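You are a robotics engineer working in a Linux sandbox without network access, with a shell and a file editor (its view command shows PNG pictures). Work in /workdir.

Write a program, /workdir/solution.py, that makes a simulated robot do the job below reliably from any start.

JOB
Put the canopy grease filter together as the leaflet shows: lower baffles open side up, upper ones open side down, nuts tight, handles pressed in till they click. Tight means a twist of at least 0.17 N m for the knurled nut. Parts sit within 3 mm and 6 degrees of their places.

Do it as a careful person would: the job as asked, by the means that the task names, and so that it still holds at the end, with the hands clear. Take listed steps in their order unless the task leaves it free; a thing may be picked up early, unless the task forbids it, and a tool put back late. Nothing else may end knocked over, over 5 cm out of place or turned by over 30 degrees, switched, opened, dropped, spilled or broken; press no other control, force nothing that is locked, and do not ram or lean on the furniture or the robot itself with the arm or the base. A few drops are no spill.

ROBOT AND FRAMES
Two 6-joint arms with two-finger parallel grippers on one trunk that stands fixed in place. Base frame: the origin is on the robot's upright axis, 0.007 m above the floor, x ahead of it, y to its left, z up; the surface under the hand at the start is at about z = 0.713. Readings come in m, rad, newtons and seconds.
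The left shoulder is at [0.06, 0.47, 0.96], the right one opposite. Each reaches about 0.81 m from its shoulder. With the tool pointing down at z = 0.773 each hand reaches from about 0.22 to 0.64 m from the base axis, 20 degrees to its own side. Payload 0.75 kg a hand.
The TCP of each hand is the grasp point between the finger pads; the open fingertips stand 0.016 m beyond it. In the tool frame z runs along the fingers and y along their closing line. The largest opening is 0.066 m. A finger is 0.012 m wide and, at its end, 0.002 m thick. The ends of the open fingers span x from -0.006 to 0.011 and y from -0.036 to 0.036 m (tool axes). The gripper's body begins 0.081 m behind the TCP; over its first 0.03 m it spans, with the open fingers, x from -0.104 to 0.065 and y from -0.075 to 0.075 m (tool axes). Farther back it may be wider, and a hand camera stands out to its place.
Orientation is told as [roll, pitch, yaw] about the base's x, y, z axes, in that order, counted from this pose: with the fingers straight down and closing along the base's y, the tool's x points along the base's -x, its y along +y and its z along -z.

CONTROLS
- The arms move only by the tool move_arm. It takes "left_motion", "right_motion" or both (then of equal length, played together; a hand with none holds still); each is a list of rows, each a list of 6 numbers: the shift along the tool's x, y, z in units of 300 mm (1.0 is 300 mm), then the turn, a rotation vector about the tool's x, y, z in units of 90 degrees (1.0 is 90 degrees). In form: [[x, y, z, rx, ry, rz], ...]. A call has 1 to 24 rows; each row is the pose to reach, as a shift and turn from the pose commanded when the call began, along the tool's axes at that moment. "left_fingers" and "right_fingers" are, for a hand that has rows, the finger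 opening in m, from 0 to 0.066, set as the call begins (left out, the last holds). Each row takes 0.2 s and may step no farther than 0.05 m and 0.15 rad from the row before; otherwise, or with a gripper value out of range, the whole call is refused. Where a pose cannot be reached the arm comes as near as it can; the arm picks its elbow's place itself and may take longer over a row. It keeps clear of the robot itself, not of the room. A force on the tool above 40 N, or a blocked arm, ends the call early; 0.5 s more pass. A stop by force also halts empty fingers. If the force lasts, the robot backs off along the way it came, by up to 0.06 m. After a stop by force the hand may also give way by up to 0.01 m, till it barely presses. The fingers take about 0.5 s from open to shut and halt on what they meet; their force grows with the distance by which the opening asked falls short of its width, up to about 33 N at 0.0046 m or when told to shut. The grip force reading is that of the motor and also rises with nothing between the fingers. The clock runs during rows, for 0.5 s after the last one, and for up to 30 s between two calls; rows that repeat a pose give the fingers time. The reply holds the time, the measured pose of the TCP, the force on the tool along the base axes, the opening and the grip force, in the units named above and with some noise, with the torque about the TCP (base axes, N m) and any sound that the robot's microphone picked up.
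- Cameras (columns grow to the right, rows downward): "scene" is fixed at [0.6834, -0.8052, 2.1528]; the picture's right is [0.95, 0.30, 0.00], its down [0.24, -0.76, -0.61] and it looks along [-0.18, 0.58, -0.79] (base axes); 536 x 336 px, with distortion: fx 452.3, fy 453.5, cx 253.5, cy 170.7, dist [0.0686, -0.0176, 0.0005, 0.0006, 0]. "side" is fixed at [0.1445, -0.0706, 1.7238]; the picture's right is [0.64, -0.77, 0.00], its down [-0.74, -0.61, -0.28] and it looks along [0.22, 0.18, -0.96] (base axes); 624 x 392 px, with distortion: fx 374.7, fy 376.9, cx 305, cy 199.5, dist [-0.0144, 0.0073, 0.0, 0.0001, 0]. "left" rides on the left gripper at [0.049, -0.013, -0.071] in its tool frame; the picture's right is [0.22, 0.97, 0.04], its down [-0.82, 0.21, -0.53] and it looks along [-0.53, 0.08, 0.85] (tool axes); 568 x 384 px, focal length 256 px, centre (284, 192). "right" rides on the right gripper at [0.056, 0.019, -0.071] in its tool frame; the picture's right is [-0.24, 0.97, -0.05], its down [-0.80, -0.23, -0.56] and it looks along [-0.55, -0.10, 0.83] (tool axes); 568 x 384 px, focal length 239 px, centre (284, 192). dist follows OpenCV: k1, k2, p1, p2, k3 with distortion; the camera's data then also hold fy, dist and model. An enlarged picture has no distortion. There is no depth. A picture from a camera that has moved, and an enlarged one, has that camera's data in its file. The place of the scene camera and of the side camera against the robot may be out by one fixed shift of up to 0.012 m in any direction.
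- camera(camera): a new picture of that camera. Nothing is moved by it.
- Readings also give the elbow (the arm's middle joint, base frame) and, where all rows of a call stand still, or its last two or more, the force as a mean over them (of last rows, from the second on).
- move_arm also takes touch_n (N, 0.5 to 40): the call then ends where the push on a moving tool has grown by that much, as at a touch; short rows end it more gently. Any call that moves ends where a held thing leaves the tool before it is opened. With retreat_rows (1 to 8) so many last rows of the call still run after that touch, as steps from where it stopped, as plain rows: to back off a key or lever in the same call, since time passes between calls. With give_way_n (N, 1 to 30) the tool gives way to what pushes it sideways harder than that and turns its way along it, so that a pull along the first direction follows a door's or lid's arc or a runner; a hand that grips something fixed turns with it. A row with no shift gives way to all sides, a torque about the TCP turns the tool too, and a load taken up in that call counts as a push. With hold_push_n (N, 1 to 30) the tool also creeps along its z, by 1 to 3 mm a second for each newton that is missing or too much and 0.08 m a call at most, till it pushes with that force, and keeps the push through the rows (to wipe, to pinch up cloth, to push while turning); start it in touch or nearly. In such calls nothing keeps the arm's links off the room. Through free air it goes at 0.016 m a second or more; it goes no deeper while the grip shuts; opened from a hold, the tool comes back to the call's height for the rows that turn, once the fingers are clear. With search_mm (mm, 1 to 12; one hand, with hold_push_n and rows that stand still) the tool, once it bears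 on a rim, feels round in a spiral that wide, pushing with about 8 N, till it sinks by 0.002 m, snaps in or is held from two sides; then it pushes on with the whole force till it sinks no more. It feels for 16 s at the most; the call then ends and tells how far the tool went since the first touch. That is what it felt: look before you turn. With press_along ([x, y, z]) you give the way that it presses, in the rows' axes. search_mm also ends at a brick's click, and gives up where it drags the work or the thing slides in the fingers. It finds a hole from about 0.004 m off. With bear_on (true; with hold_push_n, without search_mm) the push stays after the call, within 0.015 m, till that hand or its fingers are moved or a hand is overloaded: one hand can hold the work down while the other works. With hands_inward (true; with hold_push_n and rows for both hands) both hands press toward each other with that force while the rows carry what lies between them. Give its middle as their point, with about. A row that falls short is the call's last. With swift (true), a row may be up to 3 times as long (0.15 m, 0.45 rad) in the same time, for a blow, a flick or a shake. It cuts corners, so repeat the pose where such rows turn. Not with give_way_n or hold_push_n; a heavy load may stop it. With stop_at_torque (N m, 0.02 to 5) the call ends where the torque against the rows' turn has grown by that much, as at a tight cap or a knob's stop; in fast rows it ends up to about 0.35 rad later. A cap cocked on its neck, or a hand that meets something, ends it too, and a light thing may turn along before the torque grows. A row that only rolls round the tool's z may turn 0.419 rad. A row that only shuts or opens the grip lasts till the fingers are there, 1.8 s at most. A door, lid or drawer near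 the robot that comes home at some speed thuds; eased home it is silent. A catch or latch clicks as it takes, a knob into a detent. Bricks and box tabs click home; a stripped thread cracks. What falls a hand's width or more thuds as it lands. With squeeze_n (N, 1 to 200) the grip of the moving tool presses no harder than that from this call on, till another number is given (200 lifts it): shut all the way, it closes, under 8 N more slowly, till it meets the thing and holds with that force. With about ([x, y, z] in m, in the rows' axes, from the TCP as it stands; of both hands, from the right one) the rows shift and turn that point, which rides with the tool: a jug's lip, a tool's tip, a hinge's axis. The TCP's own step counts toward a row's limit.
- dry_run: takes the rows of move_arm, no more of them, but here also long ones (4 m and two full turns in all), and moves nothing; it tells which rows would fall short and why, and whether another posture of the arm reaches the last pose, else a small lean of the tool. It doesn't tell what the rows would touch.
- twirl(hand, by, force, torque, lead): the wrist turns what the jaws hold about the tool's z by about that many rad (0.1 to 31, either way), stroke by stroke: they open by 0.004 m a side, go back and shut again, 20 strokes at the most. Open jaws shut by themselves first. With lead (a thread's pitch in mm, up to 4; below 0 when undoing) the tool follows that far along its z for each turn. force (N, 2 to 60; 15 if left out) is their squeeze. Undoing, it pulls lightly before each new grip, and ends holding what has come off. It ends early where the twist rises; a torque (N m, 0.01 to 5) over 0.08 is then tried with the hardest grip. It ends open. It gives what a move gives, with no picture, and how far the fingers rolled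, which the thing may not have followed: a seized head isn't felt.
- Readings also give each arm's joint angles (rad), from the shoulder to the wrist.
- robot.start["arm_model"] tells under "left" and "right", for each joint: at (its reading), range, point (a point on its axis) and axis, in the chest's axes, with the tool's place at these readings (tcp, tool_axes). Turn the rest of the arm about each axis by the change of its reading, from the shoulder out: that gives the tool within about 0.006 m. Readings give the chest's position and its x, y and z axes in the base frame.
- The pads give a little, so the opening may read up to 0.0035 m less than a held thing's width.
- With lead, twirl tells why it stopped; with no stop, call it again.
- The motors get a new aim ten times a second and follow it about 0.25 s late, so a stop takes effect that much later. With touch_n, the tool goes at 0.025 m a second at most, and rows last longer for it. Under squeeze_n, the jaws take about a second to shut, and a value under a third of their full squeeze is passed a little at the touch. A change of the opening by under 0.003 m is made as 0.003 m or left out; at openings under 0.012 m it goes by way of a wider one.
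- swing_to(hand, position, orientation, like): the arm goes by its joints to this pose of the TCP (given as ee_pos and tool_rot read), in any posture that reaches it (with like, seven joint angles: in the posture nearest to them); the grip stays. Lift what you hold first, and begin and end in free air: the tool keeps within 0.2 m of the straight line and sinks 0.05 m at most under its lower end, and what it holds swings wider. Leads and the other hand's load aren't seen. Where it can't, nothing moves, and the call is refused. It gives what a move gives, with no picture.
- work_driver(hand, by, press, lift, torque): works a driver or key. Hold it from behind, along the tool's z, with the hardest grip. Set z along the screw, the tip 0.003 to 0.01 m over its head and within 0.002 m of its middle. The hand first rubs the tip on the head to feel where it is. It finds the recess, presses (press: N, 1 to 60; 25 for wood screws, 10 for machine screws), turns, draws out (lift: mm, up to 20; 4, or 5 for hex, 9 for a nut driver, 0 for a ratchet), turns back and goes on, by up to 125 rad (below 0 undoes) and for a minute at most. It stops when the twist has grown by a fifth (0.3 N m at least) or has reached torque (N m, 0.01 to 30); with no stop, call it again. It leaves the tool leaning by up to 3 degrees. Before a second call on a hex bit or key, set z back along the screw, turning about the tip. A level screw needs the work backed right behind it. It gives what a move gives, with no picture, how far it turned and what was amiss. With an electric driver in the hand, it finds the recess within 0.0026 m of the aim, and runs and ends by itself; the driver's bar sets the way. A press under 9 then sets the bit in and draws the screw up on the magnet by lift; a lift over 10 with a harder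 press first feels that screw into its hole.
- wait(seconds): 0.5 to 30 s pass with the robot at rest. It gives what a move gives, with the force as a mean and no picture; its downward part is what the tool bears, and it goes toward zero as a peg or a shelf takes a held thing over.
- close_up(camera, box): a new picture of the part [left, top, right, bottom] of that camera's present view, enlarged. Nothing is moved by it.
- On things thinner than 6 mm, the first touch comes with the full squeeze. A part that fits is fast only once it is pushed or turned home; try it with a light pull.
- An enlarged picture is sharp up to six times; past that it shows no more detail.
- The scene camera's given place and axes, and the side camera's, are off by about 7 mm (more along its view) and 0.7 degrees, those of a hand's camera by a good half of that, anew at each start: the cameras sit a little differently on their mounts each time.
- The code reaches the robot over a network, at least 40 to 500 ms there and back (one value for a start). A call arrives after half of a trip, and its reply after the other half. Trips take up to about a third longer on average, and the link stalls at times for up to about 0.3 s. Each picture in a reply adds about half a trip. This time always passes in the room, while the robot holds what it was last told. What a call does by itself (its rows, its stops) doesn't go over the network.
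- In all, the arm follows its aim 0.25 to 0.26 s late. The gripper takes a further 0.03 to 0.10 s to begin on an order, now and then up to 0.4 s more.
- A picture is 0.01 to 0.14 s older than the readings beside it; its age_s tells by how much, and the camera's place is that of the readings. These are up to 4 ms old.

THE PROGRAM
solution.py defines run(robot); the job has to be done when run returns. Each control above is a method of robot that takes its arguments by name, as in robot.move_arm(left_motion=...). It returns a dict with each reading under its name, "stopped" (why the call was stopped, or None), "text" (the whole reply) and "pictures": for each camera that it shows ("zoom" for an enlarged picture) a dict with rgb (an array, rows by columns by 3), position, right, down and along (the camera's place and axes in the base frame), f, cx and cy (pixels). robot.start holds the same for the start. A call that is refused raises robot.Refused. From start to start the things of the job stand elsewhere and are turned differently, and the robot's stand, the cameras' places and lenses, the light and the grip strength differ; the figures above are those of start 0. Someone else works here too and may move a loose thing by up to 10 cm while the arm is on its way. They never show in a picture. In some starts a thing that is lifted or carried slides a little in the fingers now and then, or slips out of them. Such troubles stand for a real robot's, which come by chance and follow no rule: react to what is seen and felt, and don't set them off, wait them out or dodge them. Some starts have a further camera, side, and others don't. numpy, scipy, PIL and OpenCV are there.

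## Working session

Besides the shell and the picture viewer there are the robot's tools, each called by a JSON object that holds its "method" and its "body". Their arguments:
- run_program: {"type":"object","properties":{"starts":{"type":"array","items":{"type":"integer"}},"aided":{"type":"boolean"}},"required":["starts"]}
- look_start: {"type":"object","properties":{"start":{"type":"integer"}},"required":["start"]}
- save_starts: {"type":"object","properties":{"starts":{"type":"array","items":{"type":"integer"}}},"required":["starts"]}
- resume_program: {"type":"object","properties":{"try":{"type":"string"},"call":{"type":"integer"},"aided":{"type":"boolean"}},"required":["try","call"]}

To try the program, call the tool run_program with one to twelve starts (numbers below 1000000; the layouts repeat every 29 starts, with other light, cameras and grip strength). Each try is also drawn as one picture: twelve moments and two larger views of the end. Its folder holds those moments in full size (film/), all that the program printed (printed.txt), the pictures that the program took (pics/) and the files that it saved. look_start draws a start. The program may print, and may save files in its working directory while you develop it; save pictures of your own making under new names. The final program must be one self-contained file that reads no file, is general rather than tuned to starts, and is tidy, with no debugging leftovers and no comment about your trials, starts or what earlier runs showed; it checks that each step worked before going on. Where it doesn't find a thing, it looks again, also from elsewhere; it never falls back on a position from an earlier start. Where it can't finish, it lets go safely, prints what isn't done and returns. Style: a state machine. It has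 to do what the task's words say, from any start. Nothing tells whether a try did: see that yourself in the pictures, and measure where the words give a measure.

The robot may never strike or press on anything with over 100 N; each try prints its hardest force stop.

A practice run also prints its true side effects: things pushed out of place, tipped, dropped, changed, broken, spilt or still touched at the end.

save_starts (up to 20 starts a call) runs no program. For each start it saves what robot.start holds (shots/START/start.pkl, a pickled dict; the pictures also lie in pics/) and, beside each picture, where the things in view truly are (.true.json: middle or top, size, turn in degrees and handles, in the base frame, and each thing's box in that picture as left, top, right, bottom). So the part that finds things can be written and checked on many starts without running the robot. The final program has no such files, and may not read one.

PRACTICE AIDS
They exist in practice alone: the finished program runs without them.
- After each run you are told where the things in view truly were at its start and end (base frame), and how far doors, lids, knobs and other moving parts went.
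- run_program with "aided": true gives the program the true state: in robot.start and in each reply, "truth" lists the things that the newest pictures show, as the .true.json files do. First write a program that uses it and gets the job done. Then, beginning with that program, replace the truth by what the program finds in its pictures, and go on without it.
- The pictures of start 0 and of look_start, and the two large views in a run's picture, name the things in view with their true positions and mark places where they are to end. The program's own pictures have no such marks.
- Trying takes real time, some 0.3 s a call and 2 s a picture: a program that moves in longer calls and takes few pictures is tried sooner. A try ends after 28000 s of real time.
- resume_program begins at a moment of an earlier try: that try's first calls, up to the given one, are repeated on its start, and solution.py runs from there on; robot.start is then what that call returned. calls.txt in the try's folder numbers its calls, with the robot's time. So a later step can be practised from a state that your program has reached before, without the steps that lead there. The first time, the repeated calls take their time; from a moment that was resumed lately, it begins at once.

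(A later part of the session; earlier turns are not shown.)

```bash
cd /workdir && ls && wc -l src/*.py && cat src/10_geom.py src/20_shape.py src/30_parts.py
```

```text
dev_head.py
dev_tail.py
dims.pkl
e0.py
e3.py
e4.py
e5.py
e6.py
e7.py
e8.py
e9.py
ed.py
fitdims.py
lb.sh
lg.sh
lib0.py
mk.sh
mkx.sh
mont.py
old
pics
resume.txt
runs
shots
show.py
showlog.py
solution.py
src
start0
sv.py
t13.py
t14.py
t15.py
t16.py
t17.py
t18.py
t19.py
t20.py
t21.py
t22.py
t23.py
t24.py
t25.py
t26.py
t27.py
t28.py
t29.py
t30.py
t31.py
t32.py
t33.py
t34.py
t35.py
t36.py
tmp
xarm.py
xbase.py
xcalls.py
xck.py
xcrop.py
xdims.py
xdrop.py
xdry.py
xfr.py
xkin.py
xnut.py
xpl.py
xplot.py
xrev.py
xsn.py
xv.py
   126 src/10_geom.py
   139 src/20_shape.py
    95 src/30_parts.py
   315 src/40_vision.py
   187 src/50_find.py
   289 src/55_table.py
   303 src/60_arm.py
   166 src/70_survey.py
   230 src/75_plan.py
   116 src/80_handle.py
   257 src/85_fit.py
   264 src/90_job.py
  2487 total
import collections
import copy
import functools
import itertools

import cv2
import numpy as np
from scipy.linalg import block_diag
from scipy.spatial.transform import Rotation

cv2.setNumThreads(1)

MM = 0.001
DEG = np.pi / 180
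UP = np.array([0.0, 0.0, 1.0])
RANDOM = np.random.default_rng(0)


# ---------------------------------------------------------------------------
# Rigid motions. A pose is a 4 x 4 matrix; a step is a shift and a rotation
# vector, both along the base axes, about the pose's own origin.
# ---------------------------------------------------------------------------

def turn(vector):
    vector = np.asarray(vector, float)
    return cv2.Rodrigues(vector)[0] if vector.ndim == 1 else Rotation.from_rotvec(vector).as_matrix()


def turn_vector(matrix):
    return Rotation.from_matrix(matrix).as_rotvec()


def rot_x(angle):
    return turn(np.multiply.outer(angle, [1, 0, 0]))


def rot_y(angle):
    return turn(np.multiply.outer(angle, [0, 1, 0]))


def rot_z(angle):
    return turn(np.multiply.outer(angle, [0, 0, 1]))


def pose(position=(0, 0, 0), rotation=np.eye(3)):
    result = np.zeros((*np.broadcast_shapes(np.shape(position)[:-1], np.shape(rotation)[:-2]), 4, 4))
    result[..., :3, :3], result[..., :3, 3], result[..., 3, 3] = rotation, position, 1
    return result


def inv(place):
    return pose(-place[:3, :3].T @ place[:3, 3], place[:3, :3].T)


def apply(place, points):
    return np.asarray(points, float) @ place[:3, :3].T + place[:3, 3]


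def carried(places, points):
    """The points as each of many poses would carry them."""
    return np.asarray(points) @ places[..., :3, :3].swapaxes(-1, -2) + places[..., None, :3, 3]


def stepped(place, step):
    return pose(place[:3, 3] + step[:3], turn(step[3:]) @ place[:3, :3])


def step_between(start, end):
    return np.r_[end[:3, 3] - start[:3, 3], turn_vector(end[:3, :3] @ start[:3, :3].T)]


def shifted(place, shift):
    return pose(place[:3, 3] + shift, place[:3, :3])


def raised(place, height):
    return shifted(place, height * UP)


def heading(place):
    return np.arctan2(place[1, 0], place[0, 0])


def righting(up):
    """The least turn that brings this direction upright."""
    axis = cross(up, UP) + [1e-9, 0, 0]
    return turn(unit(axis) * np.arctan2(norm(axis), up[..., 2])[..., None])


def levelled(rotation):
    """The nearest rotation that has one of its axes upright."""
    axis = np.abs(rotation[2]).argmax()
    return righting(rotation[:, axis] * np.sign(rotation[2, axis])) @ rotation


def wrap(angle, period=2 * np.pi):
    return (angle + period / 2) % period - period / 2


def norm(vectors):
    return np.sqrt((np.asarray(vectors) ** 2).sum(-1))


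def unit(vectors):
    return vectors / np.maximum(norm(vectors), 1e-12)[..., None]


def cross(a, b):
    return np.stack([a[..., 1] * b[..., 2] - a[..., 2] * b[..., 1],
                     a[..., 2] * b[..., 0] - a[..., 0] * b[..., 2],
                     a[..., 0] * b[..., 1] - a[..., 1] * b[..., 0]], -1)


def lever(offset):
    """Maps a step about one point to the same motion told about point + offset."""
    x, y, z = offset
    result = np.eye(6)
    result[:3, 3:] = [[0, z, -y], [-z, 0, x], [y, -x, 0]]
    return result


def spread(shift_mm, turn_deg, axes=None):
    """Covariance of a step, from its standard deviations along the given axes."""
    sigma = np.r_[np.ones(3) * shift_mm * MM, np.ones(3) * turn_deg * DEG]
    root = np.kron(np.eye(2), np.eye(3) if axes is None else axes) * sigma
    return root @ root.T


# ---------------------------------------------------------------------------
# Shapes: unions of convex prisms, with sample points along their real edges.
# ---------------------------------------------------------------------------

class Prism:
    """A convex outline (mm, counter-clockwise) drawn out along one axis; it may taper to another."""

    def __init__(self, outline, low, high, axis=2, smooth=False, taper=None):
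        order = [(axis + 1) % 3, (axis + 2) % 3, axis]
        bottom, top = np.zeros((2, len(outline), 3))
        bottom[:, order] = np.c_[np.array(outline), np.full(len(outline), low)] * MM
        top[:, order] = np.c_[np.array(outline if taper is None else taper), np.full(len(outline), high)] * MM
        cap = np.eye(3)[axis]
        sides = unit(cross(np.roll(bottom, -1, 0) - bottom, top - bottom))
        self.corners = np.r_[bottom, top]
        self.bounds = self.corners.min(0), self.corners.max(0)
        self.normals = np.r_[sides, [cap, -cap]]
        self.offsets = np.r_[(sides * bottom).sum(1), high * MM, -low * MM]
        self.square = np.abs(self.normals).max(1).min() > 0.9999
        self.edges = []
        for i, side in enumerate(sides):
            j = (i + 1) % len(sides)
            self.edges += [(bottom[i], bottom[j], side, -cap, False),
                           (top[i], top[j], side, cap, False),
                           (bottom[i], top[i], side, sides[i - 1], smooth)]

    def contains(self, points):
        return (points @ self.normals.T < self.offsets).all(-1)


def box(x, y, z):
    (x0, x1), (y0, y1) = sorted(x), sorted(y)
    return Prism([(x0, y0), (x1, y0), (x1, y1), (x0, y1)], *sorted(z))


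def circle(x, y, radius, count):
    angles = (np.arange(count) + 0.5) * 2 * np.pi / count
    radius = radius * 1.5 / (0.5 + np.cos(np.pi / count))
    return np.c_[x + radius * np.cos(angles), y + radius * np.sin(angles)]


def cylinder(x, y, radius, z, count=12):
    return Prism(circle(x, y, radius, count), *z, smooth=True)


def hole(x, y, radius, z, facing=1):
    rim = np.c_[circle(x, y, radius, 12), np.full(12, z)] * MM
    inward = unit(np.array([x, y, z]) * MM - (rim + np.roll(rim, -1, 0)) / 2)
    return [(a, b, facing * UP, unit(facing * UP + 0.01 * side), False)
            for a, b, side in zip(rim, np.roll(rim, -1, 0), inward)]


def tooth(middle, width, low, high, bevel):
    left, right = middle - width / 2, middle + width / 2
    return np.array([(left, low), (right, low), (right, high - bevel), (right - bevel, high),
                     (left + bevel, high), (left, high - bevel)])


def chamfered(x, y, cut):
    (x0, x1), (y0, y1) = x, y
    return [(x0 + cut, y0), (x1 - cut, y0), (x1, y0 + cut), (x1, y1 - cut),
            (x1 - cut, y1), (x0 + cut, y1), (x0, y1 - cut), (x0, y0 + cut)]


class Shape:
    """A rounded shape shows no edges but its silhouette; the bulk is what a hand has to keep clear of."""

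    def __init__(self, solids, holes=(), spacing=1.5 * MM, rounded=False, bulk=None):
        self.solids = solids
        corners = np.concatenate([s.corners for s in solids])
        self.low, self.high = corners.min(0), corners.max(0)
        self.corners = np.array(list(itertools.product(*zip(self.low, self.high))))
        self.boxes = np.float32([s.bounds for s in solids])
        self.bulk = np.float32([s.bounds for s in bulk] if bulk else [(self.low, self.high)])
        edges = [e for s in solids for e in s.edges]
        solid_edges = len(edges)
        edges += [e for rim in holes for e in rim]
        start, end, first, second, smooth = map(np.array, zip(*edges))
        counts = np.maximum(1, np.round(norm(end - start) / spacing)).astype(int)
        edge = np.repeat(np.arange(len(edges)), counts)
        share = np.concatenate([(np.arange(n) + 0.5) / n for n in counts])
        points = start[edge] + share[:, None] * (end - start)[edge]
        along = unit(end - start)[edge]
        real = (edge >= solid_edges) | self.creased(points, first[edge], cross(along, first[edge]))
        self.edge, self.share = edge[real], share[real]
        self.start, self.end = start, end
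        self.points, self.along = points[real], along[real]
        self.first, self.second, self.smooth = first[self.edge], second[self.edge], smooth[self.edge] | rounded

    def creased(self, points, u, v):
        """False where the union of the solids is flat or closed round an edge."""
        angles = (np.arange(16) + 0.5) * np.pi / 8
        ring = points[:, None] + 0.1 * MM * (np.cos(angles)[:, None] * u[:, None]
                                             + np.sin(angles)[:, None] * v[:, None])
        inside = np.zeros(ring.shape[:2], bool)
        for solid, (low, high) in zip(self.solids, self.boxes):
            near = ((points > low - MM) & (points < high + MM)).all(1)
            inside[near] |= solid.contains(ring[near])
        return inside.sum(1) % 8 != 0

    def hides(self, points, eye):
        """Which points are hidden from the eye; all in the shape's own axes."""
        hidden = np.zeros(len(points), bool)
        rays = unit(eye - points) + 1e-9
        points = points + 0.4 * MM * rays
        a, b = (self.low - points) / rays, (self.high - points) / rays
        near = np.flatnonzero(np.maximum(np.minimum(a, b).max(1), 0) < np.maximum(a, b).min(1))
        if not len(near):
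            return hidden
        points, rays = points[near], rays[near]
        enter, leave = np.float32(0), np.float32(9)
        for k, (start, ray) in enumerate(zip(points.T.astype(np.float32), rays.T.astype(np.float32))):
            a, b = (self.boxes[:, :, k].T[:, :, None] - start) / ray
            enter, leave = np.maximum(enter, np.minimum(a, b)), np.minimum(leave, np.maximum(a, b))
        for solid, struck in zip(self.solids, leave - enter > 0.1 * MM):
            index = np.flatnonzero(struck)
            if len(index) and not solid.square:
                rate = rays[index] @ solid.normals.T
                reach = (solid.offsets - points[index] @ solid.normals.T) / rate
                depth = np.where(rate > 0, reach, 9).min(1) - np.where(rate < 0, reach, 0).max(1)
                index = index[depth > 0.1 * MM]
            hidden[near[index]] = True
        return hidden

    def distance(self, points):
        """How far points lie from the bulk; below zero inside."""
        def from_box(points, low, high):
            x, y, z = (np.maximum(low[k] - points[..., k], points[..., k] - high[k]) for k in range(3))
            outside = np.sqrt(np.maximum(x, 0) ** 2 + np.maximum(y, 0) ** 2 + np.maximum(z, 0) ** 2)
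            return outside + np.minimum(np.maximum(np.maximum(x, y), z), 0)

        result = from_box(points, self.low, self.high)
        near = result < 25 * MM
        if len(self.bulk) > 1 and near.any():
            points = points[near]
            result[near] = np.min([from_box(points, *bounds) for bounds in self.bulk], 0)
        return result


# ---------------------------------------------------------------------------
# The kit, in mm. Each part has its origin under its middle and its length
# along x; the frame has its baffles along x.
# ---------------------------------------------------------------------------

SIDES = (-1, 1)
PITCH = 48
STUD_X, STUD_Y, STUD_TOP = 85, 125, 50.5
PIN_X = 35
COLLAR = 7.7


def frame_shape():
    main, details, rows = [], [], []
    for a in SIDES:
        main += [box((a * 100, a * 97), (-142, 142), (0, 27.7)), box((-100, 100), (a * 142, a * 139), (0, 27.7)),
                 box((a * 73, a * 100), (-142, 142), (0, 2)), box((-100, 100), (a * 118, a * 142), (0, 2))]
        main += [cylinder(a * STUD_X, b * STUD_Y, 3, (16, STUD_TOP - 1)) for b in SIDES]
        details += [cylinder(a * STUD_X, b * STUD_Y, 6.1, (2, 16)) for b in SIDES]
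        details += [Prism(tooth((k - 2.5) * PITCH, 16.4, 2, 15.2, 2), *sorted((a * 76, a * 94)), axis=0)
                    for k in range(6)]
        rows.append(box((a * 76, a * 94), (-130, 130), (0, 15.2)))
    return Shape(main + details, bulk=main + rows)


def baffle_shape():
    wall = np.array([(13.9, 0.3), (14.75, 0.3), (15, 14), (13.9, 14)])
    return Shape([box((-96.2, 96.2), (-13.9, 13.9), (0.3, 1.1))] + [Prism(wall[::a] * [a, 1], -96.2, 96.2, axis=0) for a in SIDES])


def comb_shape():
    teeth = [Prism(tooth((k - 2) * PITCH, 16.4, 4, 17.6, 2)[::-1, ::-1], -9, 9, axis=1) for k in range(5)]
    sleeves = [cylinder(a * STUD_Y, 0, 7.8, (4, 18), 16) for a in SIDES]
    return Shape([box((-137, 137), (-9, 9), (0, 4)), *teeth, *sleeves],
                 [hole(a * STUD_Y, 0, 4.1, 18) for a in SIDES])


def strip_shape():
    return Shape([box((-137, 137), (-9, 9), (0, 8))],
                 [hole(a * x, 0, radius, 8) for a in SIDES for x, radius in ((STUD_Y, 3.75), (PIN_X, 3.5))])


def nut_shape():
    shoulder = Prism(circle(0, 0, COLLAR, 24), 2.8, 3.6, smooth=True, taper=circle(0, 0, 11.25, 24))
    return Shape([cylinder(0, 0, 11.25, (3.6, 13.3), 24), shoulder, cylinder(0, 0, COLLAR, (0, 2.8), 24)],
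                 [hole(0, 0, 2.9, 13.3), hole(0, 0, 2.9, 0, -1)], 0.8 * MM)


def handle_shape():
    bar = Prism(chamfered((-5, 5), (17.5, 27.5), 1.2), -40.2, 40.2, axis=0)
    posts = [Prism(chamfered((a * PIN_X - 5, a * PIN_X + 5), (-5, 5), 0.4), 0, 19) for a in SIDES]
    pins = [cylinder(a * PIN_X, 0, 2.9, (-6, 0)) for a in SIDES]
    return Shape([bar, *posts, *pins], spacing=MM, rounded=True, bulk=[bar, *posts, *pins])


def block_shape():
    return Shape([box((-50, 50), (-30, 30), (0, 10))], [hole(a * PIN_X, b * 18, 4, 10) for a in SIDES for b in SIDES])


def finger_shape(opening, sections):
    """Both fingers in the tool's axes; a section gives z, the ends in x, and the faces in y."""
    def outline(section, side):
        _, x0, x1, *faces = section
        y0, y1 = sorted(side * (y + opening / 2 / MM) for y in faces)
        return [(x0, y0), (x1, y0), (x1, y1), (x0, y1)]

    return Shape([Prism(outline(back, side), back[0], front[0], taper=outline(front, side))
                  for side in SIDES for front, back in zip(sections, sections[1:])], spacing=0.7 * MM, rounded=True)


FINGER = [(16, -1.5, 8.45, -0.08, 1.6), (-30, -17.75, 17.3, 4.4, 22.4), (-43, -22.5, 22, 5.5, 28),
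          (-52, -26, 29, 6, 30), (-81, -36, 29, 7, 36)]

SHAPES = {"frame": frame_shape(), "baffle": baffle_shape(), "comb": comb_shape(), "strip": strip_shape(),
          "nut": nut_shape(), "handle": handle_shape(), "block": block_shape()}

UPSIDE_DOWN = pose([0, 0, 14 * MM], rot_x(np.pi))


def seat_at(x, y, z, degrees=0):
    return pose(np.array([x, y, z]) * MM, rot_z(degrees * DEG))


# The leaflet's steps. Over its seat, a part meets its guides at the entry height, is held down to the
# release height, and counts as being in when it is seen below the last height.
Step = collections.namedtuple("Step", "name kind seats entry release allowance")
STEPS = [Step(name, kind, seats, *np.multiply(heights, MM)) for name, kind, seats, heights in (
    ("lower baffles", "baffle", [seat_at(0, k * PITCH, 3) for k in range(-2, 3)], (25, 1, 7)),
    ("combs", "comb", [seat_at(a * STUD_X, 0, 17, 90) for a in SIDES], (34, 5, 5)),
    ("upper baffles", "baffle", [seat_at(0, (k + 0.5) * PITCH, 21) @ UPSIDE_DOWN for k in range(-2, 2)], (14, 0, 4.5)),
    ("clamp strips", "strip", [seat_at(a * STUD_X, 0, 35, 90) for a in SIDES], (16, 1, 3.5)),
    ("nuts", "nut", [seat_at(a * STUD_X, b * STUD_Y, 44) for a in SIDES for b in SIDES], (7.5, 7, 10.5)),
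    ("handles", "handle", [seat_at(a * STUD_X, 0, 43, 90) for a in SIDES], (6.5, 2.5, 5)))]
```

```bash
cd /workdir && cat src/40_vision.py src/50_find.py
```

```text
# ---------------------------------------------------------------------------
# Vision: the edges of the shapes are fitted to the edges in the pictures.
# ---------------------------------------------------------------------------

class Body:
    def __init__(self, kind, place, shape=None):
        self.kind, self.shape, self.pose = kind, shape or SHAPES[kind], place
        self.riders, self.reliefs = {}, {}

    def move_to(self, place):
        self.pose = place
        for rider, seat in self.riders.items():
            rider.pose = place @ seat

    @property
    def middle(self):
        return apply(self.pose, (self.shape.low + self.shape.high) / 2)

    @property
    def core(self):
        """Points along the body's middle line."""
        half = (self.shape.high[0] - self.shape.low[0]) / 2 - 6 * MM
        return self.middle + np.outer(np.linspace(-half, half, int(half / (4 * MM)) + 1), self.pose[:3, 0])

    @property
    def corners(self):
        return apply(self.pose, self.shape.corners)

    @property
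    def skin(self):
        """Points along the long edges of the box round the body."""
        return np.concatenate(np.linspace(self.corners[:4], self.corners[4:], len(self.core) + 1))

    @property
    def bottom(self):
        return apply(self.pose, self.shape.start)[:, 2].min()

    @property
    def upright(self):
        return self.pose[2, 2] > 0.7

    def top_near(self, point):
        skin = self.skin
        apart = np.abs((skin - point) @ self.pose[:3, 0])
        return skin[apart < apart.min() + 10 * MM, 2].max()

    def distance(self, points):
        return self.shape.distance(apply(inv(self.pose), points))


def resting(kind, rotation, height=0.0):
    """The pose of a part that lies so turned over the origin, with its lowest point at this height."""
    body = Body(kind, pose(rotation=rotation))
    return shifted(body.pose, -np.r_[body.middle[:2], body.bottom - height])


def flipped(body):
    """The pose of a body when it is turned over where it lies."""
    centre = (body.shape.low + body.shape.high) / 2
    return body.pose @ pose(centre, rot_x(np.pi)) @ pose(-centre)


class View:
    """A picture without distortion and the pose of the camera that took it."""

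    def __init__(self, picture, place=None):
        self.rgb = np.ascontiguousarray(picture["rgb"])
        self.focal = picture["f"]
        self.centre = np.array([picture["cx"], picture["cy"]]) - 0.5
        self.size = np.array(self.rgb.shape[1::-1])
        self.pose = camera_pose(picture) if place is None else place
        self.free = np.ones(self.rgb.shape[:2], np.uint8)
        self.tone = np.log(cv2.GaussianBlur(self.rgb.astype(np.float32), (0, 0), 0.6) + 25)
        self.edges = self.distances = self.blue = self.yellow = None

    def project(self, points):
        local = (points - self.pose[:3, 3]) @ self.pose[:3, :3]
        return self.centre + self.focal * local[..., :2] / np.maximum(local[..., 2:], 0.005)

    def rays(self, pixels):
        local = (np.asarray(pixels) - self.centre) / self.focal
        return local @ self.pose[:3, :2].T + self.pose[:3, 2]

    def on_level(self, pixels, height):
        rays = self.rays(pixels)
        return self.pose[:3, 3] + rays * (height - self.pose[2, 3]) / np.minimum(rays[..., 2:], -1e-3)

    def shows(self, pixels, margin=3):
        inside = ((pixels >= margin) & (pixels <= self.size - 1 - margin)).all(-1)
        column, row = np.clip(pixels[inside], 0, self.size - 1).astype(int).T
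        inside[inside] = self.free[row, column] > 0
        return inside

    def sample(self, pixels, image=None):
        pixels = pixels.astype(np.float32)
        return cv2.remap(self.tone if image is None else image, pixels[..., 0], pixels[..., 1],
                         cv2.INTER_LINEAR, borderMode=cv2.BORDER_REPLICATE)

    def gradient(self, points, directions):
        """How far each point's picture moves along a direction, per metre that it is shifted."""
        local = (points - self.pose[:3, 3]) @ self.pose[:3, :3]
        slope = np.c_[directions, -(directions * local[:, :2]).sum(1) / local[:, 2]]
        return (slope * self.focal / local[:, 2:]) @ self.pose[:3, :3].T


def camera_pose(picture):
    u, _, v = np.linalg.svd(np.c_[picture["right"], picture["down"], picture["along"]])
    return pose(picture["position"], u @ v)


class Outline:
    """Points on the edges of a body that a view should show, and what it shows near them."""

    def __init__(self, view, body, others=(), gap=4.0, margin=3):
        self.view, self.body = view, body
        shape = body.shape
        eye = apply(inv(body.pose), view.pose[:3, 3])
        sight = eye - shape.points
        first = np.einsum("ij,ij->i", sight, shape.first) > 0
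        second = np.einsum("ij,ij->i", sight, shape.second) > 0
        index = np.flatnonzero(np.where(shape.smooth, first ^ second, first | second))
        pixels = view.project(apply(body.pose, shape.points[index]))
        shown = view.shows(pixels, margin)
        index, pixels = index[shown], pixels[shown]
        run = view.project(apply(body.pose, shape.points[index] + 1.5 * MM * shape.along[index])) - pixels
        kept = np.flatnonzero(np.diff(np.cumsum(np.minimum(norm(run), gap)) // gap, prepend=0) > 0)
        kept = kept[~shape.hides(shape.points[index[kept]], eye)]
        for other in others:
            if other is not body and len(kept):
                back = inv(other.pose)
                points = apply(back @ body.pose, shape.points[index[kept]])
                kept = kept[~other.shape.hides(points, apply(back, view.pose[:3, 3]))]
        self.index, self.pixels = index[kept], pixels[kept]
        self.local = shape.points[self.index]
        self.run = unit(run[kept])
        self.across = self.run[:, ::-1] * [1, -1]
        self.rim = (first ^ second)[self.index]

    def __len__(self):
        return len(self.index)

    def search(self, reach):
        """Finds the contrast steps within so many pixels across each point."""
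        steps = np.arange(-reach - 2, reach + 3.0)
        line = self.pixels[:, None] + steps[:, None] * self.across[:, None]
        profile = sum(self.view.sample(line + k * self.run[:, None]) for k in (-1.5, 0, 1.5)) / 3
        change = profile[:, 2:] - profile[:, :-2]
        grey = change.mean(2, keepdims=True)
        contrast = np.sqrt(grey[..., 0] ** 2 + 2 * ((change - grey) ** 2).sum(2))
        before, here, after = contrast[:, :-2], contrast[:, 1:-1], contrast[:, 2:]
        peak = (here > before) & (here >= after)
        self.found = steps[2:-2] + np.where(peak, 0.5 * (after - before) / (2 * here - before - after + 1e-9), 0)
        self.strength = peak * np.clip((here - 0.02) / (here + 0.06), 0, 1)
        return self

    def residuals(self, sigma):
        """Weights, distances to the edges found, and their slopes for a step about the base's origin."""
        points = apply(self.body.pose, self.local)
        moved = ((self.view.project(points) - self.pixels) * self.across).sum(1)
        distance = self.found - moved[:, None]
        vote = self.strength * np.exp(-0.5 * (distance / sigma) ** 2)
        total = vote.sum(1)
        slope = self.view.gradient(points, self.across)
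        return total / (total + 0.25), (vote * distance).sum(1) / (total + 1e-9), np.c_[slope, cross(points, slope)]

    def support(self, sigma=1.0):
        """For each point, how well the picture bears it out (0 to 1)."""
        if not len(self):
            return np.zeros(0)
        self.search(int(2 * sigma) + 1)
        return (np.minimum(2 * self.strength, 1) * np.exp(-0.5 * (self.found / sigma) ** 2)).max(1)


class Unknown:
    """Views or bodies that may be off by one common step about a pivot."""

    def __init__(self, members, covariance, pivot=None):
        self.members = members if isinstance(members, list) else [members]
        self.pivot = np.array(self.members[0].pose[:3, 3] if pivot is None else pivot)
        self.prior = self.covariance = covariance
        self.total = np.zeros(6)

    def move(self, step):
        motion = stepped(pose(self.pivot), step) @ pose(-self.pivot)
        for member in self.members:
            member.pose = motion @ member.pose
        self.pivot = self.pivot + step[:3]
        self.total = self.total + step

    def slopes(self, outline, slopes):
        sign = (outline.body in self.members) - (outline.view in self.members)
        return sign * slopes @ lever(-self.pivot)


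def fit(views, bodies, unknowns, others=(), sigmas=(4, 2, 1, 0.7), gap=4.0):
    """Moves the unknowns till the bodies' edges lie on those in the views."""
    others = list(dict.fromkeys([*bodies, *others]))
    size = 6 * len(unknowns)
    prior = np.zeros((size, size))
    for k, unknown in enumerate(unknowns):
        prior[6 * k:6 * k + 6, 6 * k:6 * k + 6] = np.linalg.inv(unknown.prior)
    for sigma in sigmas:
        outlines = [Outline(v, b, others, max(gap, 1.5 * sigma)) for v in views for b in bodies]
        outlines = [o.search(int(2.5 * sigma) + 1) for o in outlines if len(o)]
        for _ in range(5):
            matrix, pull = prior.copy(), -prior @ np.concatenate([u.total for u in unknowns])
            for outline in outlines:
                weight, distance, slopes = outline.residuals(sigma)
                slopes = np.concatenate([u.slopes(outline, slopes) for u in unknowns], 1)
                weighted = slopes.T * weight / (2 * sigma) ** 2
                matrix += weighted @ slopes
                pull += weighted @ distance
            for unknown, step in zip(unknowns, np.linalg.solve(matrix, pull).reshape(-1, 6)):
                unknown.move(1.3 * step)
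    covariance = np.linalg.inv(matrix)
    for k, unknown in enumerate(unknowns):
        unknown.covariance = covariance[6 * k:6 * k + 6, 6 * k:6 * k + 6]


def agreement(views, bodies, others=(), sigma=1.0):
    """Share of the bodies' edges that the views bear out, and the number of points tried."""
    others = list(dict.fromkeys([*bodies, *others]))
    support = np.concatenate([Outline(v, b, others).support(sigma) for v in views for b in bodies])
    return support.sum() / (len(support) + 3), len(support)


def edge_distances(view):
    """At half size and for eight directions: how many pixels away the nearest such edge is."""
    if view.distances is None:
        tone = cv2.resize(view.tone, None, fx=0.5, fy=0.5, interpolation=cv2.INTER_AREA)
        grey = tone.mean(2, keepdims=True)
        tone = 1000 * (grey + 2 * (tone - grey))
        dx, dy = cv2.Sobel(tone, -1, 1, 0), cv2.Sobel(tone, -1, 0, 1)
        edges = cv2.Canny(dx.astype(np.int16), dy.astype(np.int16), 250, 500, L2gradient=True) > 0
        edges &= view.free[::2, ::2][:edges.shape[0], :edges.shape[1]] > 0
        sector = np.arctan2(2 * (dx * dy).sum(2), (dx * dx - dy * dy).sum(2)) * 4 / np.pi
        view.distances = np.array([
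            cv2.distanceTransform(np.uint8(~(edges & (np.abs(wrap(sector - k, 8)) < 1))), cv2.DIST_L2, 3)
            for k in range(8)]) * 2
    return view.distances


def hunt(views, bodies, unknown, others=(), tries=1500):
    """Coarse search over all that the unknown may be off by; returns the best few steps."""
    others = list(dict.fromkeys([*bodies, *others]))
    random = np.random.default_rng(0)
    outlines = [o for o in (Outline(v, b, others, 6.0) for v in views for b in bodies) if len(o)]
    if not outlines:
        return [np.zeros(6)]
    stride = sum(map(len, outlines)) // 160 + 1
    terms = []
    for outline in outlines:
        view, points = outline.view, apply(outline.body.pose, outline.local[::stride])
        sector = np.round(np.arctan2(*outline.across[::stride].T[::-1]) * 8 / np.pi).astype(int) % 8
        slopes = [unknown.slopes(outline, np.c_[np.tile(axis, (len(points), 1)), cross(points, axis)])
                  for axis in view.pose[:3, :3].T]
        terms.append((view, sector, apply(inv(view.pose), points).T.astype(np.float32), np.float32(slopes)))

    def score(steps, blur):
        total = 0
        for view, sector, local, slopes in terms:
            x, y, z = local[:, :, None] + slopes @ steps.T.astype(np.float32)
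            scale = np.float32(view.focal / 2) / np.maximum(z, np.float32(0.005))
            distances = edge_distances(view)
            column = (x * scale + np.float32(view.centre[0] / 2 + 0.25)).astype(np.int32)
            row = (y * scale + np.float32(view.centre[1] / 2 + 0.25)).astype(np.int32)
            inside = (column >= 0) & (column < distances.shape[2] - 1) & (row >= 0) & (row < distances.shape[1] - 1)
            column, row = column * inside, row * inside
            inside &= view.free[2 * row, 2 * column] > 0
            near = 1 / (1 + (distances[sector[:, None], row, column] / np.float32(blur)) ** 2)
            total = total + np.where(inside, near, np.float32(0.4)).sum(0)
        return total

    root = np.linalg.cholesky(unknown.prior)
    motion = np.concatenate([(v.focal * (s[:2] - s[2] * (p[:2] / p[2])[..., None]) / p[2][:, None]).reshape(-1, 6)
                             for v, _, p, s in terms]) @ root
    sway, axes = np.linalg.eigh(2 * motion.T @ motion / len(motion))
    sway = np.sqrt(np.maximum(sway, 1e-9))
    draws = random.normal(size=(tries, 6)) * 1.2
    draws[0] = 0
    blur = max(sway.max() / 4, 3.0)
    while True:
        merit = score(draws @ axes.T @ root.T, blur) - 0.5 * (draws ** 2).sum(1)
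        best = []
        for _ in range(12):
            best.append(draws[merit.argmax()])
            merit[norm((draws - best[-1]) * sway) < max(blur, 4)] -= 1000
        if blur < 1.6:
            return [root @ axes @ draw for draw in best[:3]]
        draws = np.repeat(best, 40, 0) + random.normal(size=(480, 6)) * np.minimum(0.5, 0.6 * blur / sway)
        draws[::40] = best
        blur *= 0.75


def locate(views, bodies, unknown, others=(), tries=1500, keep=2):
    """Coarse search and fit in one; returns the agreement and the number of points behind it."""
    poses, pivot = [m.pose for m in unknown.members], unknown.pivot
    results = []
    for step in hunt(views, bodies, unknown, others, tries)[:keep]:
        for member, place in zip(unknown.members, poses):
            member.pose = place
        unknown.pivot, unknown.total = pivot, np.zeros(6)
        unknown.move(step)
        fit(views, bodies, [unknown], others, (2.5, 1.2), 7.0)
        share = agreement(views, bodies, others)[0]
        results.append((share, [m.pose for m in unknown.members], unknown.pivot, unknown.total))
        if share > 0.7:
            break
    _, poses, unknown.pivot, unknown.total = max(results, key=lambda result: result[0])
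    for member, place in zip(unknown.members, poses):
        member.pose = place
    fit(views, bodies, [unknown], others, (0.8,))
    return agreement(views, bodies, others)


# ---------------------------------------------------------------------------
# Finding parts. The edges of many views are laid onto level planes, where
# those of that height add up; matches in them are then tried on the views.
# ---------------------------------------------------------------------------

CELL = 1.5 * MM


def edge_pixels(view):
    """The view's edge pixels, the direction in which each edge runs, and its strength."""
    if view.edges is None:
        grey = view.tone.mean(2, keepdims=True)
        tone = cv2.GaussianBlur(1000 * (grey + 2 * (view.tone - grey)), (0, 0), 0.7)
        dx, dy = cv2.Scharr(tone, -1, 1, 0, scale=0.25), cv2.Scharr(tone, -1, 0, 1, scale=0.25)
        edges = cv2.Canny(dx.astype(np.int16), dy.astype(np.int16), 150, 300, L2gradient=True)
        found = np.nonzero(edges * view.free)
        sine, cosine = (cv2.GaussianBlur(x.sum(2), (0, 0), 1.2)[found] for x in (2 * dx * dy, dx * dx - dy * dy))
        angle, size = np.arctan2(sine, cosine) / 2, np.hypot(sine, cosine) ** 0.5
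        view.edges = np.c_[found[::-1]], np.c_[-np.sin(angle), np.cos(angle)], size / (size + 200)
    return view.edges


class Evidence:
    def __init__(self, views, low, high, level):
        self.low, self.planes = np.asarray(low), {}
        self.size = ((np.asarray(high) - self.low) / CELL / 4).astype(int) * 4
        grid = np.stack(np.meshgrid(*[np.arange(1.5, n, 4) for n in self.size]), -1) * CELL + self.low
        grid = np.dstack([grid, np.full(grid.shape[:2], level + 10 * MM)])
        cover, records = 0, []
        for view in views:
            cover = cover + sharpness(view.pose, view.focal, grid) * view.shows(view.project(grid), 0)
            pixels, run, strength = edge_pixels(view)
            points = view.on_level(pixels, level)
            run = (view.on_level(pixels + run / np.abs(run).max(1, keepdims=True), level) - points) @ [1, 1j, 0]
            vote = strength * sharpness(view.pose, view.focal, points) * np.minimum(np.abs(run) / CELL, 3) * np.exp(2j * np.angle(run))
            records.append((points, (view.pose[:3, 3] - points) / (view.pose[2, 3] - level), vote))
        self.points, self.rise, self.votes = map(np.concatenate, zip(*records))
        self.cover = cv2.resize(np.float32(cover), tuple(self.size))

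    def cells(self, points):
        column, row = np.moveaxis(np.clip((points[..., :2] - self.low) / CELL + 0.5, 0, self.size - 1).astype(int), -1, 0)
        return row * self.size[0] + column

    def plane(self, height):
        """Per cell, the mean edge at this height, as a complex number at twice the edge's angle."""
        key = round((height - self.points[0, 2]) / (2 * MM))
        if key not in self.planes:
            cells = self.cells(self.points + key * 2 * MM * self.rise)
            total = np.dstack([np.bincount(cells, part, self.size.prod()).reshape(self.size[::-1])
                               for part in (self.votes.real, self.votes.imag)]).astype(np.float32)
            total[[0, -1]] = total[:, [0, -1]] = 0
            self.planes[key] = cv2.GaussianBlur(total, (0, 0), 1.0) * 2.5 / (self.cover[..., None] + 0.1)
        return self.planes[key]

    def matches(self, body, count):
        """The best merits and places for a body, which is given as it lies but at x = y = 0."""
        shape = body.shape
        points, along = apply(body.pose, shape.points), shape.along @ body.pose[:3, :3].T
        up = body.pose[2, :3]
        shown = (np.abs(along[:, 2]) < 0.5) & ((shape.first @ up > 0.1) != (shape.second @ up > 0.1))
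        shown |= np.minimum(shape.first @ up, shape.second @ up) > 0.99
        shown &= ~shape.hides(shape.points, 9 * up)
        points, angles = points[shown], np.angle(along[shown] @ [1, 1j, 0])
        flat = points @ [1, 1j, 0]
        weights = np.where(np.abs(np.cos(angles)) < 0.7, 2.5 if np.ptp(points[:, 0]) > 0.15 else 1, 1)
        order = np.argsort(np.angle(flat - flat.mean()))
        chosen = order[np.searchsorted(np.cumsum(weights[order]), (np.arange(90) + 0.5) / 90 * weights.sum())]

        def merit(origins, yaws, chosen):
            total = 0
            for k in chosen:
                spot = origins + flat[k] * yaws
                cells = self.cells(np.stack([spot.real, spot.imag], -1))
                edge = self.plane(points[k, 2]).view(np.complex64).ravel()[cells]
                total = total + np.clip((edge * (yaws * yaws * np.exp(2j * angles[k])).conj()).real, -0.1, 0.5)
            return total / len(chosen)

        origins, yaws = [], []
        for anchor in chosen[7::15]:
            plane = cv2.GaussianBlur(self.plane(points[anchor, 2]), (0, 0), 1.0).view(np.complex64)[..., 0]
            rows, columns = np.nonzero(np.abs(self.plane(points[anchor, 2]).view(np.complex64)[..., 0]) > 0.3)
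            for side in SIDES:
                yaws.append(side * np.exp(1j * (np.angle(plane[rows, columns]) / 2 - angles[anchor])))
                origins.append(self.low @ [1, 1j] + (columns + 1j * rows) * CELL - flat[anchor] * yaws[-1])
        origins, yaws = np.concatenate(origins), np.concatenate(yaws)
        best = np.argsort(-merit(origins, yaws, chosen[::5]))[:3000]
        origins, yaws = origins[best], yaws[best]
        merits = merit(origins, yaws, chosen)
        places = []
        while len(places) < count and len(merits) and merits.max() > 0.15:
            k = merits.argmax()
            places.append((merits[k], pose((origins[k].real, origins[k].imag, 0), rot_z(np.angle(yaws[k]))) @ body.pose))
            apart = (origins + flat.mean() * yaws - origins[k] - flat.mean() * yaws[k]) / yaws[k]
            merits[(np.abs(apart.real) < 0.4 * np.ptp(points[:, 0])) & (np.abs(apart.imag) < 6 * MM)] = 0
        return places


def sharpness(camera, focal, points):
    """From 0 to 1: how finely a camera shows a level surface at these points."""
    sight = camera[..., :3, 3] - points
    grain = norm(sight) ** 2 / np.maximum(sight[..., 2], MM) / focal
    return 1 / (1 + (grain / (1.5 * MM)) ** 3)


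def best_views(views, body, count=5):
    points = apply(body.pose, body.shape.points[::len(body.shape.points) // 40])
    worth = np.array([(sharpness(view.pose, view.focal, points) * view.shows(view.project(points))).mean() for view in views])
    return [views[k] for k in np.argsort(-worth)[:count] if worth[k] > max(0.1, 0.3 * worth.max())]


def tinted(view, kind):
    """For handles, the view with all but blue left out."""
    if kind != "handle":
        return view
    if view.blue is None:
        view.blue = copy.copy(view)
        view.blue.tone = np.dstack([np.clip(view.tone[..., 2] - view.tone[..., 0], 0.15, 0.6)] * 3)
        view.blue.edges = view.blue.distances = None
    view.blue.pose = view.pose
    return view.blue


def coverage(views, points):
    """For each point, by how many sharp views it is shown."""
    return sum((sharpness(view.pose, view.focal, points) * view.shows(view.project(points), 8) for view in views),
               np.zeros(len(points)))


def unexplained(view, bodies):
    """The view without the edges that these bodies account for."""
    pixels, run, strength = edge_pixels(view)
    known = np.zeros((*view.free.shape, 2), np.float32)
    for outline in (Outline(view, body, gap=3.0) for body in bodies):
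        column, row = np.round(outline.pixels).astype(int).T
        known[row, column] = ((outline.run @ [[1], [1j]]) ** 2).view(float)
    known = cv2.blur(known, (5, 5))[pixels[:, 1], pixels[:, 0]] @ [25, 25j]
    new = (known.conj() * (run @ [1, 1j]) ** 2).real < 0.9
    result = copy.copy(view)
    result.edges = pixels[new], run[new], strength[new]
    return result


def likeness(views, body, others, sigma=1.3):
    """From 0 to 1: how well the views bear out both the long and the short edges of a body."""
    outlines = [Outline(tinted(view, body.kind), body, others) for view in views]
    support = np.concatenate([outline.support(sigma) for outline in outlines])
    along = np.abs(body.shape.along[np.concatenate([outline.index for outline in outlines])])
    return np.sqrt(np.prod([support[group].sum() / (group.sum() + 2) for group in (along[:, :2] > 0.7).T]))


def relief(view, baffle, others):
    """How unevenly a baffle's top is shaded when seen from the side; None if the view can't tell."""
    x, y = np.meshgrid(np.arange(-80, 81, 8) * MM, np.arange(-10, 11) * MM)
    top = apply(baffle.pose, np.dstack([x, y, np.full(x.shape, baffle.shape.high[2] * baffle.upright)]))
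    pixels, eye = view.project(top), view.pose[:3, 3]
    shown = view.shows(pixels)
    for other in others:
        back = inv(other.pose)
        shown &= ~other.shape.hides(apply(back, top.reshape(-1, 3) - 2 * MM * UP), apply(back, eye)).reshape(x.shape)
    _, aside, above = apply(inv(baffle.pose), eye)
    if shown.all(0).sum() < 5 or not 0.4 < abs(aside / above) < 1.7:
        return None
    profile = view.sample(pixels[:, shown.all(0)]).mean(2)
    return np.ptp(np.median(profile - profile.mean(0), 1))


def yellowness(views, points, known):
    """By how much the views show each of these points yellower than the table, but for the known nuts."""
    total, cover = np.zeros((2, len(points)))
    for view in views:
        if view.yellow is None:
            tint = cv2.GaussianBlur(view.tone[..., 0] - view.tone[..., 2], (0, 0), 1.5)
            tint = np.clip(tint - np.quantile(tint[::4, ::4], 0.8) - 0.05, 0, 0.35)
            view.yellow = cv2.GaussianBlur(cv2.morphologyEx(tint, cv2.MORPH_CLOSE, np.ones((15, 15))), (0, 0), 5)
        tint = view.yellow.copy()
        for nut in known:
            if apply(inv(view.pose), nut.middle)[2] > 0.03:
                cv2.fillConvexPoly(tint, cv2.convexHull(np.int32(view.project(nut.corners))), 0)
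        pixels = view.project(points)
        shown = view.shows(pixels)
        column, row = pixels[shown].astype(int).T
        weight = sharpness(view.pose, view.focal, points[shown])
        total[shown] += weight * tint[row, column]
        cover[shown] += weight
    return total / (cover + 1)
```

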